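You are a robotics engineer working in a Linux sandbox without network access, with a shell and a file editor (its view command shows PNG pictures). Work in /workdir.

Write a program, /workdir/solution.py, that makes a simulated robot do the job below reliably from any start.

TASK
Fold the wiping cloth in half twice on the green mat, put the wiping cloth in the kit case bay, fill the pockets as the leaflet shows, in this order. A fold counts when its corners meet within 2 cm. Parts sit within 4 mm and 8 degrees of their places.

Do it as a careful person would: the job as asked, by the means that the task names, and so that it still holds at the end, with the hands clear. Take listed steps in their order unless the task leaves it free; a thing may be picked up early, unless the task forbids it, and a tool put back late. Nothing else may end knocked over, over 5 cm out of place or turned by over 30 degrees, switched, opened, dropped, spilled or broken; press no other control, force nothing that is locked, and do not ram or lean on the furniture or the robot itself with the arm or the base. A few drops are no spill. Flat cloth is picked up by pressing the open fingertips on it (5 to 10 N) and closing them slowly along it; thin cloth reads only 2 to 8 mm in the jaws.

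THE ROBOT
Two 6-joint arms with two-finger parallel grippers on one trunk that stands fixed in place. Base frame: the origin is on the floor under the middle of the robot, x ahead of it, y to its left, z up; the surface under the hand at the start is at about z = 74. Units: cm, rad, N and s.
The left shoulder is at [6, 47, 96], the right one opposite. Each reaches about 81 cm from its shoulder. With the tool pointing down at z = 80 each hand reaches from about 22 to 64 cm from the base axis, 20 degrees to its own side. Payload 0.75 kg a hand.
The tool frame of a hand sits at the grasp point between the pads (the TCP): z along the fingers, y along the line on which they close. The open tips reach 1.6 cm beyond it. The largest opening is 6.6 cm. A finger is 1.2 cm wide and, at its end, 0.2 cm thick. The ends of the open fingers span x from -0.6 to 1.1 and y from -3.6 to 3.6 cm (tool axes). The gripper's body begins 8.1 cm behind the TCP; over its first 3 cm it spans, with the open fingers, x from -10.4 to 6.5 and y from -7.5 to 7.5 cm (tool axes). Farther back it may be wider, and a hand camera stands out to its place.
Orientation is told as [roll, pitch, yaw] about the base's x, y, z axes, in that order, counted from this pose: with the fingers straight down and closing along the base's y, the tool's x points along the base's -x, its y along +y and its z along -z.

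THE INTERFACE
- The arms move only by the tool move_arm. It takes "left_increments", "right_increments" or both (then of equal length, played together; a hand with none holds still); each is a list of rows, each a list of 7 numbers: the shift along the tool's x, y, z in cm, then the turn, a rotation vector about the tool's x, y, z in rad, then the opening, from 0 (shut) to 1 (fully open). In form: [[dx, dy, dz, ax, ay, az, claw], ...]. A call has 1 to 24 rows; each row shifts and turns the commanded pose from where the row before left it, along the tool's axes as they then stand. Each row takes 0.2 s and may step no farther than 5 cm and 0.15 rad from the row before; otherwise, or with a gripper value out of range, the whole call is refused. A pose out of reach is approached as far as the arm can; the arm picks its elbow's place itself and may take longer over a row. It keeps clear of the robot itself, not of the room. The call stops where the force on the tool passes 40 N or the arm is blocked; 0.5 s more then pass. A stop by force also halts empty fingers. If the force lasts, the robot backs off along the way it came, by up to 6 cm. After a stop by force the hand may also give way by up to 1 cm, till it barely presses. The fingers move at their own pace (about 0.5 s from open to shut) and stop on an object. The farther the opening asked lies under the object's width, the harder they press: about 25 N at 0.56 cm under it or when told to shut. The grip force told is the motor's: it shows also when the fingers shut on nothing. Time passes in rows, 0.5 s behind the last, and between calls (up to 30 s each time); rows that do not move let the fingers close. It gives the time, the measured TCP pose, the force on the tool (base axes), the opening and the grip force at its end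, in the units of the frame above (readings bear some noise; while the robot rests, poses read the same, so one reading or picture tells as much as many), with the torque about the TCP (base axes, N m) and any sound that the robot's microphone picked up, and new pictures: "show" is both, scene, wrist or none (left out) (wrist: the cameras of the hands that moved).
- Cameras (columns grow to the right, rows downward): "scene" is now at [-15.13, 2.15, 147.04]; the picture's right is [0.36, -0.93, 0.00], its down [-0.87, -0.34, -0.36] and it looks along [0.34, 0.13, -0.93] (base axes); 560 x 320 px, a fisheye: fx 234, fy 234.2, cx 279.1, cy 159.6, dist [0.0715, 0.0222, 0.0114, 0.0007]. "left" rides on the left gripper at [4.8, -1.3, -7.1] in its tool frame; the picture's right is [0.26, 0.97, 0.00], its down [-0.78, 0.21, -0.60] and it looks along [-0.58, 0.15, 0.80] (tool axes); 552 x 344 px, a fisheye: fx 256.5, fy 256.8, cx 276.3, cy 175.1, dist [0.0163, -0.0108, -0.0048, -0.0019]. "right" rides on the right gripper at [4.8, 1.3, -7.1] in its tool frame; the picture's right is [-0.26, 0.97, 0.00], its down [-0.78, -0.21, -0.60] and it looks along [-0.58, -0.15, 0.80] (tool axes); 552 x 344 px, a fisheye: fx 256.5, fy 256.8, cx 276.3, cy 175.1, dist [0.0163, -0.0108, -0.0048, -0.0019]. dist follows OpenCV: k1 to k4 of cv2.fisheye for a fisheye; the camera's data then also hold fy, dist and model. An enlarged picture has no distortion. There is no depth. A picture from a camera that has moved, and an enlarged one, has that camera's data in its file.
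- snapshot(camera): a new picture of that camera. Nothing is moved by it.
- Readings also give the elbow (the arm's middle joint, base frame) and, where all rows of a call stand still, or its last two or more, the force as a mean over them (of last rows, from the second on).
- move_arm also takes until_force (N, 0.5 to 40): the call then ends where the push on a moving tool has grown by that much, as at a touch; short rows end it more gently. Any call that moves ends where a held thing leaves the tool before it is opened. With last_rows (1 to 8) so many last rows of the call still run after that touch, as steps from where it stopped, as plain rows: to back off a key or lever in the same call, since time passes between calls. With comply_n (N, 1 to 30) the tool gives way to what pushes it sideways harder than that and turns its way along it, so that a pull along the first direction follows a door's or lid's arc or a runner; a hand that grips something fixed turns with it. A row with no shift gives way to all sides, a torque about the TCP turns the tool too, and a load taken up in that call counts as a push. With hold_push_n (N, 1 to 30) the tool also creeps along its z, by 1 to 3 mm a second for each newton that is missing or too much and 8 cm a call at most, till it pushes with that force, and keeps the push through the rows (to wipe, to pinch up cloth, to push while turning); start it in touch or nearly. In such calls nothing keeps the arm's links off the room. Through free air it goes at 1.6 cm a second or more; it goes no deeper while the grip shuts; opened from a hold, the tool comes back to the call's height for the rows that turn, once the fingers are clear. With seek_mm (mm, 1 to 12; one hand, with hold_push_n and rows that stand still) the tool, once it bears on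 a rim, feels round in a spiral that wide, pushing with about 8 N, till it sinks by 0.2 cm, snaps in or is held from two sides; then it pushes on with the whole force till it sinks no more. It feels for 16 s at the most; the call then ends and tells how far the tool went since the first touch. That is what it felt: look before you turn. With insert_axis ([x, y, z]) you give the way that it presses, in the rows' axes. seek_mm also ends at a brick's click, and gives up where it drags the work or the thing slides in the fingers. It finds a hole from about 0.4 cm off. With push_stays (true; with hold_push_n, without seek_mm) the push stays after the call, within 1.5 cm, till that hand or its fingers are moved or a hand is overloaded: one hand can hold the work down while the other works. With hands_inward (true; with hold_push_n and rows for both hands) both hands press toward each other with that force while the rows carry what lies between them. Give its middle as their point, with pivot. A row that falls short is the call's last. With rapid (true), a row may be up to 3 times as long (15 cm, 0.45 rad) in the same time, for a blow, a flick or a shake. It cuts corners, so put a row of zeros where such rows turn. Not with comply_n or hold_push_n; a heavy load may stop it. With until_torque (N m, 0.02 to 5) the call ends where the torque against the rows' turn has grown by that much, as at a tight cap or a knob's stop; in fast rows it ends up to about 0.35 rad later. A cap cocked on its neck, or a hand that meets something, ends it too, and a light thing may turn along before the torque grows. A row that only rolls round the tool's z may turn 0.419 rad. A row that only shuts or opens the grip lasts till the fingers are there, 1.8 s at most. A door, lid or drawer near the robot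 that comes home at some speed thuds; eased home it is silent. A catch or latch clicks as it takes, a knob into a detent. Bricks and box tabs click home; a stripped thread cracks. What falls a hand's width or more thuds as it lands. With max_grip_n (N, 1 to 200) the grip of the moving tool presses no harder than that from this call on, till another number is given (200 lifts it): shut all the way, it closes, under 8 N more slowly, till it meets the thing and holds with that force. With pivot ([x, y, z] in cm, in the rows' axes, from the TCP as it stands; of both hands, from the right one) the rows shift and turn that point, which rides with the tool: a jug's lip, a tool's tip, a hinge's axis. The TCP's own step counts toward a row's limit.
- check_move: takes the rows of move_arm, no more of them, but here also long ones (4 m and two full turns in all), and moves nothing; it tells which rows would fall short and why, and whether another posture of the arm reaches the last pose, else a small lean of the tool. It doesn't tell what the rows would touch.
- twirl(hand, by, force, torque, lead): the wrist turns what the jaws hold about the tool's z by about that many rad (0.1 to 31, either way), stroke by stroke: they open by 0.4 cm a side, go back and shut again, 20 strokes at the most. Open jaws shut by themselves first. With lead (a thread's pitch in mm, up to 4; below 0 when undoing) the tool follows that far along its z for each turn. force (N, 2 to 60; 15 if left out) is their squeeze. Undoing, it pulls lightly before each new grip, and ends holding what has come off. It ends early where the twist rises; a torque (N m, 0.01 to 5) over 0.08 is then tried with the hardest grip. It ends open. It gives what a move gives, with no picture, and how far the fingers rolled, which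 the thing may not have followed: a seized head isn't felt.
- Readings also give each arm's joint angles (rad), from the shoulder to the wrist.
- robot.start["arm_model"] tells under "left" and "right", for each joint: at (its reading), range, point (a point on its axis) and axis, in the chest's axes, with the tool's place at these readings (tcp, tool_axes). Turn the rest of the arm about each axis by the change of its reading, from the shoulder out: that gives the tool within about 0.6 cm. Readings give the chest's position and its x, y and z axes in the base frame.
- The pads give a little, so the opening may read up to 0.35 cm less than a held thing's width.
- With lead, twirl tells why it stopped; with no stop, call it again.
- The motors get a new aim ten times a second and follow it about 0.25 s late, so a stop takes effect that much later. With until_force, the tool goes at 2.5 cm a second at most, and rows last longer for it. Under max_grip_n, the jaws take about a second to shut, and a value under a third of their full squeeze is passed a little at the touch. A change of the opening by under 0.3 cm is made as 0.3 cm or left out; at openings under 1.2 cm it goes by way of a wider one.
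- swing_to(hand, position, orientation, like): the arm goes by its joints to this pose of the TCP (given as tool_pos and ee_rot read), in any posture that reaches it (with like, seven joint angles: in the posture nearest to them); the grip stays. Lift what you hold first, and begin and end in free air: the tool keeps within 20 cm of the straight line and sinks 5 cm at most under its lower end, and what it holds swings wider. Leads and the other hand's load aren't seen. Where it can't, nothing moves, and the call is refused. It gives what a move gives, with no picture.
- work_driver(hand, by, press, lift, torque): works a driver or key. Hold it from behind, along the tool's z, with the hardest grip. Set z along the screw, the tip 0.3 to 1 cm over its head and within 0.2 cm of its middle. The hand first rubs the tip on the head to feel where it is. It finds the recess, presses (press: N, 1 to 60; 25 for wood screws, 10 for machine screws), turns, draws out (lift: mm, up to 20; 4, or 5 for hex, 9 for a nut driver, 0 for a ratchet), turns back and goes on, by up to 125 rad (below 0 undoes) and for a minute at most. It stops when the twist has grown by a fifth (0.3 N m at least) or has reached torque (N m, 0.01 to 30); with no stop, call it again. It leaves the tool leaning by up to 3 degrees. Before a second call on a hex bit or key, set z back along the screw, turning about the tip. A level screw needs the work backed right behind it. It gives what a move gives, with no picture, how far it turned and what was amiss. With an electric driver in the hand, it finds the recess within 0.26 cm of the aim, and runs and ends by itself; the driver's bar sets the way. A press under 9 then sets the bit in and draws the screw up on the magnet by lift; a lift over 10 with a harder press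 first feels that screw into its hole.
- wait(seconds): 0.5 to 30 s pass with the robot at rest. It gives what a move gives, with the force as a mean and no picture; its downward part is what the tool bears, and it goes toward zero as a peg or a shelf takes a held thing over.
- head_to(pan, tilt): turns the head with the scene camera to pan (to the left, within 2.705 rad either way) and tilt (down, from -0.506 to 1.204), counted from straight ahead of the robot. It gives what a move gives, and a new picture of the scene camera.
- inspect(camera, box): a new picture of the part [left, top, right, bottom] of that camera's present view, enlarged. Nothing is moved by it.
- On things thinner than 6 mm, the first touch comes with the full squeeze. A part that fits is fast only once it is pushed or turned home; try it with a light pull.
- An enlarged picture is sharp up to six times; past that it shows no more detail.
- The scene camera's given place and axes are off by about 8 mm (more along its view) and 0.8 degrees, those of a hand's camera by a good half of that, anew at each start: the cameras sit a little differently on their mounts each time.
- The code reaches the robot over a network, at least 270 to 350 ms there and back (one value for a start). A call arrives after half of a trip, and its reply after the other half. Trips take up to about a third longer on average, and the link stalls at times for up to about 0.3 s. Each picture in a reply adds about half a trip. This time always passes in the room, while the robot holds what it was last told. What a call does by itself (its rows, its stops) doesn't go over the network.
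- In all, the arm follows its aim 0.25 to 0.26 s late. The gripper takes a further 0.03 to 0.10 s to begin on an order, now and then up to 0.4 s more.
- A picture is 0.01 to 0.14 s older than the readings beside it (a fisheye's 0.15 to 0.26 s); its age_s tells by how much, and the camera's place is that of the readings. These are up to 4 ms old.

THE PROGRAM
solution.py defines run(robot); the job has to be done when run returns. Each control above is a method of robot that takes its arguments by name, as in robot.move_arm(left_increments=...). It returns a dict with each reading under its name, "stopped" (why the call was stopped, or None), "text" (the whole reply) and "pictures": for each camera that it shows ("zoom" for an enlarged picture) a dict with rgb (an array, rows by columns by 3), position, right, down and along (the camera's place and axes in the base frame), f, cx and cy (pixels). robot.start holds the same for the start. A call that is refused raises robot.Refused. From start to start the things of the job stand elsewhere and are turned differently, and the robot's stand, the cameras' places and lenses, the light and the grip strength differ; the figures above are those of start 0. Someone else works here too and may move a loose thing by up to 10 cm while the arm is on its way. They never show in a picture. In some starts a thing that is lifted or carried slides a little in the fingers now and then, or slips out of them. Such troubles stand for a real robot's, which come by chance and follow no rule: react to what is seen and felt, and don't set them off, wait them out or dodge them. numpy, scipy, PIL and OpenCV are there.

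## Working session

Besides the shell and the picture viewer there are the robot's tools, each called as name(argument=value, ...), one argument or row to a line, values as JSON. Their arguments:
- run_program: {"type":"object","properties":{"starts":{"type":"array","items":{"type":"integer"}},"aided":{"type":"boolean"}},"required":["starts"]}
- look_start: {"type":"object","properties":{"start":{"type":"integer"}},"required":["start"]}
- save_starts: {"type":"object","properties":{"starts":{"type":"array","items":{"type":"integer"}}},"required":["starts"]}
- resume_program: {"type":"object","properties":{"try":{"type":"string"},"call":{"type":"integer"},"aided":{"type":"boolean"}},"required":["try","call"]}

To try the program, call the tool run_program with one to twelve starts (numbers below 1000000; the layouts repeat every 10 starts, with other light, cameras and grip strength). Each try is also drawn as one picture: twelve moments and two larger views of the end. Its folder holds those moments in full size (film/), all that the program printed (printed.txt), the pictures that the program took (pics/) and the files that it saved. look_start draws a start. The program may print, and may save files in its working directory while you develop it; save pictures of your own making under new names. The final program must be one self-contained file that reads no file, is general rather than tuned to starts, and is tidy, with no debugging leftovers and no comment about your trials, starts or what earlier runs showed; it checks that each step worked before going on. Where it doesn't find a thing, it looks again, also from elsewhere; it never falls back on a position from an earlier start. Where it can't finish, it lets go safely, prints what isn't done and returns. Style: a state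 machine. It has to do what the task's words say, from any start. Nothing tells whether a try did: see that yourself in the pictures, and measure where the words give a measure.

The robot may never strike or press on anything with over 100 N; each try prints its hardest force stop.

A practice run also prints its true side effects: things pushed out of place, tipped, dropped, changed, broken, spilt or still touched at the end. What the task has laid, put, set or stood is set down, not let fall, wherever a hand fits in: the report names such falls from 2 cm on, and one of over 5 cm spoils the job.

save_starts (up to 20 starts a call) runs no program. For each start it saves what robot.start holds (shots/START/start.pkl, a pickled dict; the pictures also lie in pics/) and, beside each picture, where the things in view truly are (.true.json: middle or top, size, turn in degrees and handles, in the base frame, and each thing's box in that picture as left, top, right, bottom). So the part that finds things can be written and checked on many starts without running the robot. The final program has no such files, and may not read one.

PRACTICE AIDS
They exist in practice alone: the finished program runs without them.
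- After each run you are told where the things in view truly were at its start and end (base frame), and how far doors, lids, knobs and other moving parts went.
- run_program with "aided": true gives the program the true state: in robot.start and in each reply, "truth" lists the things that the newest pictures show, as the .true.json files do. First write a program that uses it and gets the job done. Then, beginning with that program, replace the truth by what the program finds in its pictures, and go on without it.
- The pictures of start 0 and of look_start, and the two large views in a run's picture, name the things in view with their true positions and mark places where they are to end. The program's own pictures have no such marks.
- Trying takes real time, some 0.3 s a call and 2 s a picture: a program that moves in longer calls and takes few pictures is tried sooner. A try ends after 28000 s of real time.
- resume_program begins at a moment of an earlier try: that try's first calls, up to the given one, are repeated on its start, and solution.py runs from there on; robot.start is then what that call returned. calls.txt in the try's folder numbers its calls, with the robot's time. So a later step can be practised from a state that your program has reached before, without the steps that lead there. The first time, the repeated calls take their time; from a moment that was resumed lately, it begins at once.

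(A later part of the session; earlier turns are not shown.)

```bash
cd /workdir; cat src/40_cloth.py
```

```text
# ---------------------------------------------------------------- seeing the cloth

class Cloth:
    """The cloth's outline as the scene camera, or an arm's, shows it."""

    STEP = 0.15

    def __init__(self, rig, centre, span, height=0.2, width=None, yaw=0.0, arm=None):
        view = rig.zoom(rectangle(at(centre, TABLE), yaw, span, width or span), arm)
        grid = level_grid(at(centre, TABLE + height), yaw, span, width or span, self.STEP)
        mask = sample(yellow_mask(view).astype(np.float32), view.project(grid)) > 0.5
        labels, _ = ndimage.label(ndimage.binary_opening(mask, iterations=2))
        areas = np.bincount(labels.ravel()) * self.STEP ** 2
        self.points = grid[(labels > 0) & (areas[labels] >= min(25, areas[1:].max(initial=0)))] * [1, 1, 0]
        self.area = len(self.points) * self.STEP ** 2
        require(self.area > 3, "the cloth is not in view")
        middle, sides, angle = cv2.minAreaRect(self.points[:, :2].astype(np.float32))
        self.centre = at(middle, 0)
        self.length, self.width = max(sides), min(sides)
        self.yaw = np.radians(angle) + (np.pi / 2 if sides[1] > sides[0] else 0)

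    @property
    def folds(self):
        """How often the cloth is folded in half, by its outline; None for any other shape."""
        if self.area < 0.65 * self.length * self.width:
            return None
        if self.width > 26:
            return 0
        if 13 < self.width < 22:
            return 1 if self.length > 26 else 2
        return None

    def axis(self, direction):
        """The direction along the cloth's sides that is nearest to this one."""
        return toward(heading(direction) + wrap(self.yaw - heading(direction), np.pi / 2))

    def corner(self, direction):
        return self.points[np.argmax(self.points @ direction)]

    def edge(self, point, direction):
        """Where the line through this point leaves the cloth in this direction."""
        offsets = self.points - point
        reaches = offsets[abs(offsets @ left_of(direction)) < 0.6] @ direction
        require(len(reaches), "the cloth's edge is not in view")
        return point + direction * reaches.max()

    def square(self):
        """The middle of the flat cloth's corners, the direction of its sides that run ahead, and their length."""
        diagonal = self.axis(AHEAD) + left_of(self.axis(AHEAD))
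        corners = np.array([self.corner(rz(-quarter * np.pi / 2) @ diagonal) for quarter in range(4)])
        middle = corners.mean(0)
        return middle, unit(unit(corners[:2] - corners[2:]).sum(0)), norm(corners - middle).mean() * np.sqrt(2)


# ---------------------------------------------------------------- touching and gripping cloth

def parked(arm):
    """The pose in which the hand is out of the scene camera's way to the mat."""
    return arm.upright([34, 33 * arm.side, 98], -0.9 * arm.side)


def park(rig, arms):
    rig.move({arm: [parked(arm)] for arm in arms})


def withdraw(rig, arms):
    rig.move({arm: [arm.reaching(at(arm.tip + [1, 4 * arm.side, 0], 90), arm.pose.R)] for arm in arms})
    park(rig, arms)


def downward(arms):
    """The option that makes the hands press straight down, however they lean."""
    return dict(insert_axis=[float(v) for v in unit(sum(arm.aim.T @ -UP for arm in arms))])


def across(arm, tips, closing, least=0.0):
    """The tool's turn with a level closing line, leaned inward about that line as far as the reach needs."""
    inward = left_of(closing) * -np.sign(left_of(closing)[1]) * arm.side
    R = rz(heading(inward)) @ TOOL_DOWN
    return tilt(inward, arm.lean_for([tip + UP * height for tip in tips for height in (0, 5)], R, inward, least)) @ R


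def flat_hand(tip, inward, roll, gap, most=1.05):
    """The pose that lies as flat as the table lets it, with the lower fingertip (or the shut tips) at this point."""
    body = np.array([[x, y, -8.1 - TIP] for x in (-10.4, 6.5) for y in (-7.5, 7.5)])
    for lean in np.arange(most, 0, -0.02):
        R = tilt(inward, lean) @ rz(heading(-left_of(inward)) + roll) @ TOOL_DOWN
        middle = tip + R[:, 1] * np.sign(R[2, 1]) * gap / 2
        if (middle + body @ R.T)[:, 2].min() > TABLE + 0.9:
            break
    return tipped(middle, R)


def press_on(rig, goals, opening, force, plumb=True, **options):
    """Lowers the fingertips onto the cloth and presses them on it. Returns the options that keep up the push."""
    for height, step in ((6, 3.0), (2.2, 2.0), (1.2, 0.5), (0.4, 0.4)):
        rig.move({arm: [raised(goal, height)] for arm, goal in goals.items()}, step, still=1, opening=opening)
    push = dict(hold_push_n=force, **(downward(goals) if plumb else {}))
    rig.grip(goals, [opening] * 8, **push, **options)
    return push


def closing_gaps(opening):
    return [*np.linspace(opening, 1.3, int((opening - 1.3) / 0.45) + 1), 0.0, 0.0, 0.0]


def pinch(rig, plans):
    """Presses the open fingers on the cloth and closes them along it, by each arm's (pose, opening) steps."""
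    opening = next(iter(plans.values()))[0][1]
    push = press_on(rig, {arm: plan[0][0] for arm, plan in plans.items()}, opening, 7)
    for _ in range(4):
        if rig.follow(plans, may_stop=True, **push):
            break
        plans = {arm: plan[min(sum(gap > arm.gap for _, gap in plan[1:]), len(plan) - 3):]
                 for arm, plan in plans.items()}
    require(all(arm.holds for arm in plans), "the fingers caught no cloth")


def face_pinch_plan(spot, R, opening=4.4):
    """Steps in which both fingers gather the cloth between them."""
    return [(tipped(at(spot, TABLE + 0.15 + 0.5 * abs(R[2, 0])), R), gap) for gap in closing_gaps(opening)]


def edge_pinch_plan(edge, inward, R, opening=4.8):
    """Steps in which one finger stays on the cloth while the other sweeps its edge in along the mat."""
    pinned = at(edge, TABLE) + inward * (opening - 0.9)
    plan = []
    for gap in closing_gaps(opening):
        angle = min(np.arcsin(0.15 / max(gap, 1.3)), 0.1)
        height = (max(gap, 0.5) / 2 + 0.2) * np.sin(angle) + 0.5 * abs(R[2, 0])
        plan.append((tipped(pinned - inward * gap / 2 * np.cos(angle) + UP * height, tilt(inward, angle) @ R), gap))
    return plan


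def let_go(rig, shifts, openings):
    """Opens the fingers step by step, each hand shifting by half of its opening along its direction."""
    rig.play({arm: [(direction * step / 2, STILL, opening) for step, opening in zip(np.diff([0, *openings]), openings)]
              for arm, direction in shifts.items()}, may_stop=True)


def hold_down(rig, spot, along):
    """Presses the left hand's shut fingertips on the cloth and keeps them pressed."""
    R = across(rig.left, [at(spot + along * way, TABLE) for way in (0, 3)], along, 0.7)
    pin = tipped(at(spot, TABLE + 0.5), R)
    rig.move({rig.left: [Pose(pin.p + LEFT * 6 + UP * 9, R)]}, opening=0)
    press_on(rig, {rig.left: pin}, 0.0, 4, push_stays=True)


def push_pin(rig, shift):
    """Slides the left fingertips, and the cloth under them."""
    count = int(norm(shift) / 0.4) + 1
    rig.play({rig.left: [(shift / count, STILL, 0.0)] * count + [(STILL, STILL, 0.0)]},
             hold_push_n=4, push_stays=True, **downward([rig.left]))


def lift_pin(rig):
    pin = rig.left.pose
    rig.move({rig.left: [raised(pin, 6), Pose(pin.p + UP * 11 + LEFT * 6, pin.R)]}, step=1.5)


def abandon_cloth(rig):
    """Lowers what the hands hold of the cloth, lets go of it and takes the hands away."""
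    holding = [arm for arm in rig.arms if arm.holds]
    if holding:
        rig.move({arm: [raised(arm.pose, min(0, TABLE + 5.5 - arm.tip[2]))] for arm in holding}, 1.5, may_stop=True)
        let_go(rig, {arm: STILL for arm in holding}, (1.5, 3, 3))
    for arm in rig.arms:
        pose = arm.pose
        if arm.tip[2] < SAFE_HEIGHT:
            rig.move({arm: [Pose(pose.p - pose.R[:, 2] * 5 + UP * height, pose.R) for height in (2, 11)]}, 1.5,
                     may_stop=True)
        rig.move({arm: arm.swing(parked(arm))}, may_stop=True)


# ---------------------------------------------------------------- the first fold

def fold_by_hanging(rig, cloth, line):
    """Lifts the cloth by the middle of its sides, so that its halves hang together, and lays it down so.

    It ends with its middle at this y and its spine toward the robot."""
    centre, ahead, length = cloth.square()
    offsets = {arm: left_of(ahead) * arm.side * (length / 2 - 1.9) for arm in rig.arms}
    turns = {arm: tilt(-ahead, 0.01) @ across(arm, [at(centre + offsets[arm] + ahead, TABLE)], ahead)
             for arm in rig.arms}

    def pose(arm, point, height, squared, lean):
        square = rz(-heading(ahead) * squared)
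        return arm.reaching(at(point + square @ offsets[arm] * 0.99, TABLE + height),
                            tilt(AHEAD, lean) @ square @ turns[arm])

    def go(*stations, **options):
        rig.move({arm: [pose(arm, *station) for station in stations] for arm in rig.arms}, **options)
        require(all(arm.holds for arm in rig.arms), "the cloth slipped from the fingers")

    pinch(rig, {arm: face_pinch_plan(centre + offsets[arm], turns[arm]) for arm in rig.arms})
    go((centre, 7, 0, 0), step=1.5, still=1)
    probe(rig, 'lift1', centre, 40)  # dev
    drop = length / 2 - 1.7
    begin = np.array([55.0, line, 0])
    go((centre, drop + 4, 0, 0), step=2)
    go(*[(centre + (begin - centre) * t, drop + 4, t, 0) for t in (0.25, 0.5, 0.75, 1)], step=2, still=3)
    laying = ((4, drop + 0.5, 0), (8, drop - 2.4, 0.08), (drop / 2 + 6, drop / 2, 0.28), (drop + 4, 2.6, 0.4),
              (drop + 6, 1.1, 0.4))
    go(*[(begin - AHEAD * back, height, 1, lean) for back, height, lean in laying], step=1.2, still=1)
    probe(rig, 'laid1', begin - AHEAD * 14, 40)  # dev
    let_go(rig, {arm: -AHEAD for arm in rig.arms}, (1.5, 3.0, 4.6, 4.6))
    rig.move({arm: [raised(arm.pose, 10)] for arm in rig.arms}, step=1.2)
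    withdraw(rig, rig.arms)


def slide_strip(rig, cloth, spine, goal):
    """Slides the strip under a shut fingertip of each hand, keeping it taut, till its spine faces left."""
    along = -left_of(spine)
    angle = -heading(along) * 1.06
    stretch = 0.04 + max(0, 31 - cloth.length) / 24
    steps = np.linspace(0, 1, int(max(abs(angle) * 12, norm(goal - cloth.centre)) / 1.2) + 5)
    plans = {}
    for arm in rig.arms:
        hold = arm.side * (along * 12 - spine * 2 * min(1, -angle))
        tips = [at(cloth.centre + (goal - cloth.centre) * t + rz(angle * t) @ hold * (1 + stretch * min(1, 4 * t)),
                   TABLE + 0.3) for t in steps]
        out = toward(arm.bearing(tips[-1]))
        turns = [rz(heading(out) + angle * (t - 1) - 0.8) @ TOOL_DOWN for t in steps]
        lean = arm.lean_for(tips, turns[-1], out)
        plans[arm] = [(tipped(tip, tilt(out, max(lean * t, arm.lean_for([tip], R, out))) @ R), 0.0)
                      for t, tip, R in zip(steps, tips, turns)]
        plans[arm] += plans[arm][-1:]
    rig.follow(plans, **press_on(rig, {arm: plan[0][0] for arm, plan in plans.items()}, 0.0, 4, plumb=False))
    rig.move({arm: [raised(arm.pose, 10)] for arm in rig.arms}, step=2)
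    withdraw(rig, rig.arms)


# ---------------------------------------------------------------- the second fold

def find_mouth(rig, edge, along):
    """Where the right hand's camera sees farthest in under the arched edge, over a finger's width, and how far."""
    step = 0.1
    centre = at(edge + left_of(along) * 2, TABLE)
    view = rig.zoom(rectangle(centre, heading(along), 7, 7), rig.right)
    grid = level_grid(centre, heading(along), 6, 6, step)
    clear = sample(ndimage.gaussian_filter(view.rgb[..., 1] - view.rgb[..., 0], 2), view.project(grid)) > 0
    depths = np.cumprod(clear, 1).sum(1) * step - 1
    depths = ndimage.uniform_filter1d(ndimage.minimum_filter1d(depths, 11), 5)
    best = np.argmax(depths)
    return edge + along * (best * step - 3), depths[best]


def raise_arch(rig, corner, along, pose):
    """Pushes the corner along the open edge, against the right fingertip, till both layers arch up.

    pose(point, height) gives the flat right hand. Returns the arch's mouth."""
    left, right = rig.arms
    inward, stop = left_of(along), corner + along * 12.3
    hold_down(rig, corner + along * 2 + inward * OPT['inset'], along)
    rig.move({right: [tipped(at(corner + along * 7.5 - inward * 10, 90), tilt(inward, 0.75) @ TOOL_DOWN),
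                      pose(stop - inward * 3, 8)]}, opening=FLAT_OPENING)
    press_on(rig, {right: pose(stop + inward * 2.2)}, FLAT_OPENING, 3, push_stays=True)
    for way in (1.3, 1.1):
        push_pin(rig, along * way)
    probe(rig, 'arch', corner + along * 8, 24)  # dev
    for inset, height in ((2.2, 4.5), (-1.8, 3.0), (-1.8, 2.2)):
        rig.move({right: [pose(stop + inward * inset, height)]}, 1.5, still=1)
    for _ in range(4):
        mouth, depth = find_mouth(rig, corner + along * ((left.tip - corner) @ along + 3.3), along)
        tell(rig, 'mouth%d' % _); note('MOUTH', np.round([(rig.left.tip - corner) @ along - 2, (mouth - rig.left.tip) @ along, depth], 1))  # dev
        if depth > 1.1:
            return mouth
        push_pin(rig, along * 0.6)
    raise Trouble("the cloth's lower layer does not lift")


def slip_under(rig, pose, direction, way, opening):
    """Lowers a fingertip of the right hand onto the mat, at this pose, and slides it along the mat."""
    arm = rig.right
    for height, step in ((2.0, 2.0), (1.2, 0.5), (0.3, 0.4)):
        rig.move({arm: [raised(pose, height)]}, step, still=1)
    down = dict(hold_push_n=3, **downward([arm]))
    rig.grip([arm], [opening] * 6, **down)
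    begin = arm.tip
    for _ in range(3):
        ways = [*np.arange(min((arm.tip - begin) @ direction, way), way, 0.45), way, way]
        if rig.follow({arm: [(Pose(pose.p + direction * each, pose.R), opening) for each in ways]}, may_stop=True,
                      **down):
            return
    raise Trouble("the finger does not slip under the cloth")


def grip_corner(rig, corner, along, depth=3.3):
    """Slips a finger of the right hand under both layers of the open edge, runs it to the corner and shuts.

    Returns how far along and inward of the corner the fingertips hold the cloth."""
    left, right = rig.arms
    inward, opening = left_of(along), FLAT_OPENING
    pose = lambda point, height=0.2, gap=opening: flat_hand(at(point, TABLE + height), inward, 0.0, gap)
    mouth = raise_arch(rig, corner, along, pose)
    slip_under(rig, pose(mouth - inward * 1.8), inward, depth + 1.8, opening)
    probe(rig, 'under', mouth, 20)  # dev
    rig.play({right: [(UP * 0.6, STILL, opening)] * 3, left: [(-along * 0.3, STILL, 0.0)] * 3})
    lift_pin(rig)
    hold_down(rig, mouth + along * 5 + inward * 3, along)
    goal = corner + along * 4.2 + inward * depth
    rig.move({right: [pose(goal + along, 1.2)]}, step=0.6, still=1)
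    rig.move({right: [pose(goal, 1.2)]}, step=0.4, still=2)
    rig.follow({right: [(pose(goal, 1.8 - 0.6 * gap / opening, gap), gap) for gap in closing_gaps(opening)]},
               may_stop=True)
    flap(rig, 'shut', goal)  # dev
    require(right.gap > 0.185, "the right hand does not hold both layers")
    held = right.tip - corner
    lift_pin(rig)
    park(rig, [left])
    rig.move({right: [Pose(right.pose.p + UP * 4 + along + inward * 0.7, right.pose.R)]}, step=1, still=2)
    rig.move({right: [Pose(right.pose.p - UP * 2.5 - along - inward * 0.7, right.pose.R)]}, step=1, still=1)
    require(right.holds, "the cloth slipped from the fingers")
    return held @ along - 1.35, held @ inward - 1.1


def fold_by_turning(rig, cloth, spine_inset=1.8, turned_over=2.98):
    """Turns the strip's near half over like a page. Its open side is on the right."""
    left, right = rig.arms
    hem, top = OPT['hem'], OPT['top']
    ahead = cloth.axis(AHEAD)
    aside = left_of(ahead)
    corner = cloth.corner(-ahead - aside)
    width, length = (cloth.corner(aside - ahead) - corner) @ aside, (cloth.corner(ahead - aside) - corner) @ ahead
    holds = {right: grip_corner(rig, corner, ahead), left: (hem, width - spine_inset)}
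    seen = Cloth(rig, cloth.centre, 40)
    tell(rig, 'held')  # dev
    edge = seen.edge(seen.corner(aside - ahead) - aside * spine_inset + ahead * 2, -ahead)
    R = across(left, [at(edge, TABLE)], ahead, 0.3)
    pinch(rig, {left: edge_pinch_plan(edge, ahead, R)})
    rig.move({left: [raised(left.pose, 5)], right: [raised(right.pose, 4)]}, step=1.5, still=1)
    flap(rig, 'lift2', corner + aside * 8, 26)  # dev

    def go(target, *stations, **options):
        """Takes the held corners through stations (way short of the far corner, height, roll of the right hand)."""
        require(left.holds and right.holds, "the cloth slipped from the fingers")
        paths = {left: [], right: []}
        for back, height, roll in stations:
            tips = {arm: target - ahead * (along + back) + aside * inset for arm, (along, inset) in holds.items()}
            paths[left].append(left.reaching(at(tips[left], TABLE + max(height, 1.8)), R))
            paths[right].append(flat_hand(at(tips[right], TABLE + height), aside, -roll, 0.0, 1.15))
        rig.move(paths, **options)

    def far_corner(seen):
        return seen.corner(ahead - aside) - ahead * 0.4

    target = corner + ahead * (55 - 0.4 * cloth.centre[1] - corner[0])
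    go(target, (length - 2 * max(holds[right][0], 3) - 6.5, top * 0.8, 0.8), (length / 2, top, 1.3), step=1.5, still=2)
    holds[left] = (hem, holds[right][1] + (left.tip - right.tip) @ aside - 0.2)
    target = far_corner(Cloth(rig, target + ahead * 3 + aside * 6, 14, width=22, yaw=heading(ahead)))
    tell(rig, 'aim')  # dev
    go(target, (12, top - 0.4, 1.7), (9, top * 0.8, 2.1), (5, 5.8, 2.7), step=1.5, still=2)
    for station, step in (((2.6, 3.4, 2.95), 1.0), ((1.2, 2.3, turned_over), 0.7), ((0, 1.8, turned_over), 0.5)):
        target = far_corner(Cloth(rig, target, 8, yaw=heading(ahead), arm=right))
        C = tell(rig, 'late%d' % station[0]); note('late', (target - C[[0, 3]].mean(0))[:2])  # dev
        go(target + ahead * OPT['ax'], station, step=step, still=2)
    flap(rig, 'laid2', target - ahead * 8 + aside * 8, 28)  # dev
    let_go(rig, {left: STILL}, (1.5, 2.8, 2.8))
    pose = left.pose
    rig.move({left: [Pose(pose.p + ahead * 0.7 + UP * 4, pose.R),
                     Pose(pose.p + ahead * 1.5 + aside * 3 + UP * 10, pose.R)]}, step=1.2)
    target = far_corner(Cloth(rig, target, 8, yaw=heading(ahead), arm=right)); C = tell(rig, 'last'); note('late', (target - C[[0, 3]].mean(0))[:2], 'aimed', (right.tip - target) @ ahead + holds[right][0]); flap(rig, 'free2', target - ahead * 4 + aside * 4, 16); rig.snapshot(right)  # dev
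    tip = right.tip
    rig.follow({right: [(flat_hand(tip, aside, -turned_over, gap, 1.15), gap) for gap in (0.0, 1.5, 2.2, 3.0, 3.0)]},
               may_stop=True)
    pose = right.pose
    rig.move({right: [Pose(pose.p - aside * 4.5 + UP, pose.R), Pose(pose.p - aside * 7 + UP * 9, pose.R @ rz(-0.4))]},
             step=1.0)
    rig.move({right: [right.upright([42, -25, 96], -1.5)]})
    withdraw(rig, rig.arms)


# ---------------------------------------------------------------- into the bay

def twist(rig, arm, centre, goal, angle, height=0.7):
    """Turns and shifts the folded cloth under the open fingertips of an upright hand."""
    def within_reach(point):
        out = at(point - arm.shoulder, 0)
        return at(point - unit(out) * max(0, norm(out) - 57.5), TABLE + height)

    begin = within_reach(centre)
    end = within_reach(goal + rz(angle) @ (begin - centre))
    steps = np.linspace(0, 1, int(max(abs(angle) / 0.1, norm(end - begin))) + 3)
    plan = [(tipped(begin + (end - begin) * t, rz(arm.bearing(end) + angle * (t - 0.5)) @ TOOL_DOWN), FULL_GAP)
            for t in [*steps, 1]]
    rig.move({arm: arm.swing(raised(plan[0][0], 12))}, opening=FULL_GAP)
    rig.follow({arm: plan}, **press_on(rig, {arm: plan[0][0]}, FULL_GAP, 5, plumb=False))
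    rig.move({arm: [raised(arm.pose, 10)]}, step=2)
    rig.move({arm: arm.swing(parked(arm))})


def shovel(rig, edge, out, depth=2.25):
    """Slips a finger of the right hand under the cloth's spine, while the left hand holds it down, and shuts."""
    left, right = rig.arms
    R = rz(heading(left_of(out))) @ TOOL_DOWN

    def pose(inside, height, lean=1.05, gap=FULL_GAP):
        lower = out * np.cos(lean) - UP * np.sin(lean)
        return tipped(at(edge - out * inside, TABLE + height) - lower * (gap / 2 + 0.2), tilt(-out, lean) @ R)

    hold_down(rig, edge - out * (5 + OPT['advance'] * 3), AHEAD)
    rig.move({right: [right.reaching(at(edge + out * 10, 90), tilt(-out, 0.65) @ R), pose(-2, 8)]}, opening=FULL_GAP)
    slip_under(rig, pose(-1.5, 0), -out, depth + 1.5, FULL_GAP)
    probe(rig, 'under3', edge, 20)  # dev
    plan = []
    for gap in closing_gaps(FULL_GAP):
        shut = 1 - gap / FULL_GAP
        plan.append((pose(depth + OPT['advance'] * max(0, 3.2 - max(gap, 0.5)), 0.66 * shut, 1.05 - 0.25 * shut, gap), gap))
    rig.follow({right: plan}, may_stop=True)
    probe(rig, 'shut3', edge, 20); note('gap', right.gap)  # dev
    require(right.gap > 0.3, "the right hand does not hold all four layers")
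    lift_pin(rig)
    park(rig, [left])


def draw_into_bay(rig, cloth, bay):
    """Takes the folded cloth by its spine and draws it over the case's rim, so that it never hangs."""
    arm, entry = rig.right, bay.entry
    out = cloth.axis(entry)
    shovel(rig, cloth.edge(cloth.centre, out), out)
    wall, rim = bay.centre - entry * bay.to_wall, bay.centre - entry * bay.to_edge
    end = bay.centre + entry * 4.5

    def pose(point, height, lean=0.7, lead=entry):
        return arm.reaching(at(point, TABLE + height), tilt(-lead, lean) @ rz(heading(left_of(lead))) @ TOOL_DOWN)

    def go(*stations, step=1.2):
        rig.move({arm: [pose(*station) for station in stations]}, step, still=1)
        require(arm.holds, "the cloth slipped from the fingers")

    go((arm.tip + out, 4, 0.78, out), step=1.0)
    probe(rig, 'lift3', arm.tip - out * 4, 30)  # dev
    go((wall - entry * 12.4, 6.5), (wall - entry * 4.4, 9))
    rig.settle({arm: pose(wall - entry * 4.4, 9)}, 0.5)
    probe(rig, 'rim3', wall - entry * 8, 36)  # dev
    go((rim + entry * 3, 9), (rim + entry * 7, 7))
    probe(rig, 'half3', rim, 36)  # dev
    go((end - entry * 3, 4.3, 0.35), (end, 3.0, 0.35))
    probe(rig, 'in3', bay.centre, 36)  # dev
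    go((end, 1.7, 0.35), step=1.0)
    let_go(rig, {arm: STILL}, (1.8, 2.8, 2.8))
    rig.move({arm: [pose(end + entry * 1.8, height, 0.35) for height in (6, 14)]}, step=1.2)
    rest(rig, arm)
```

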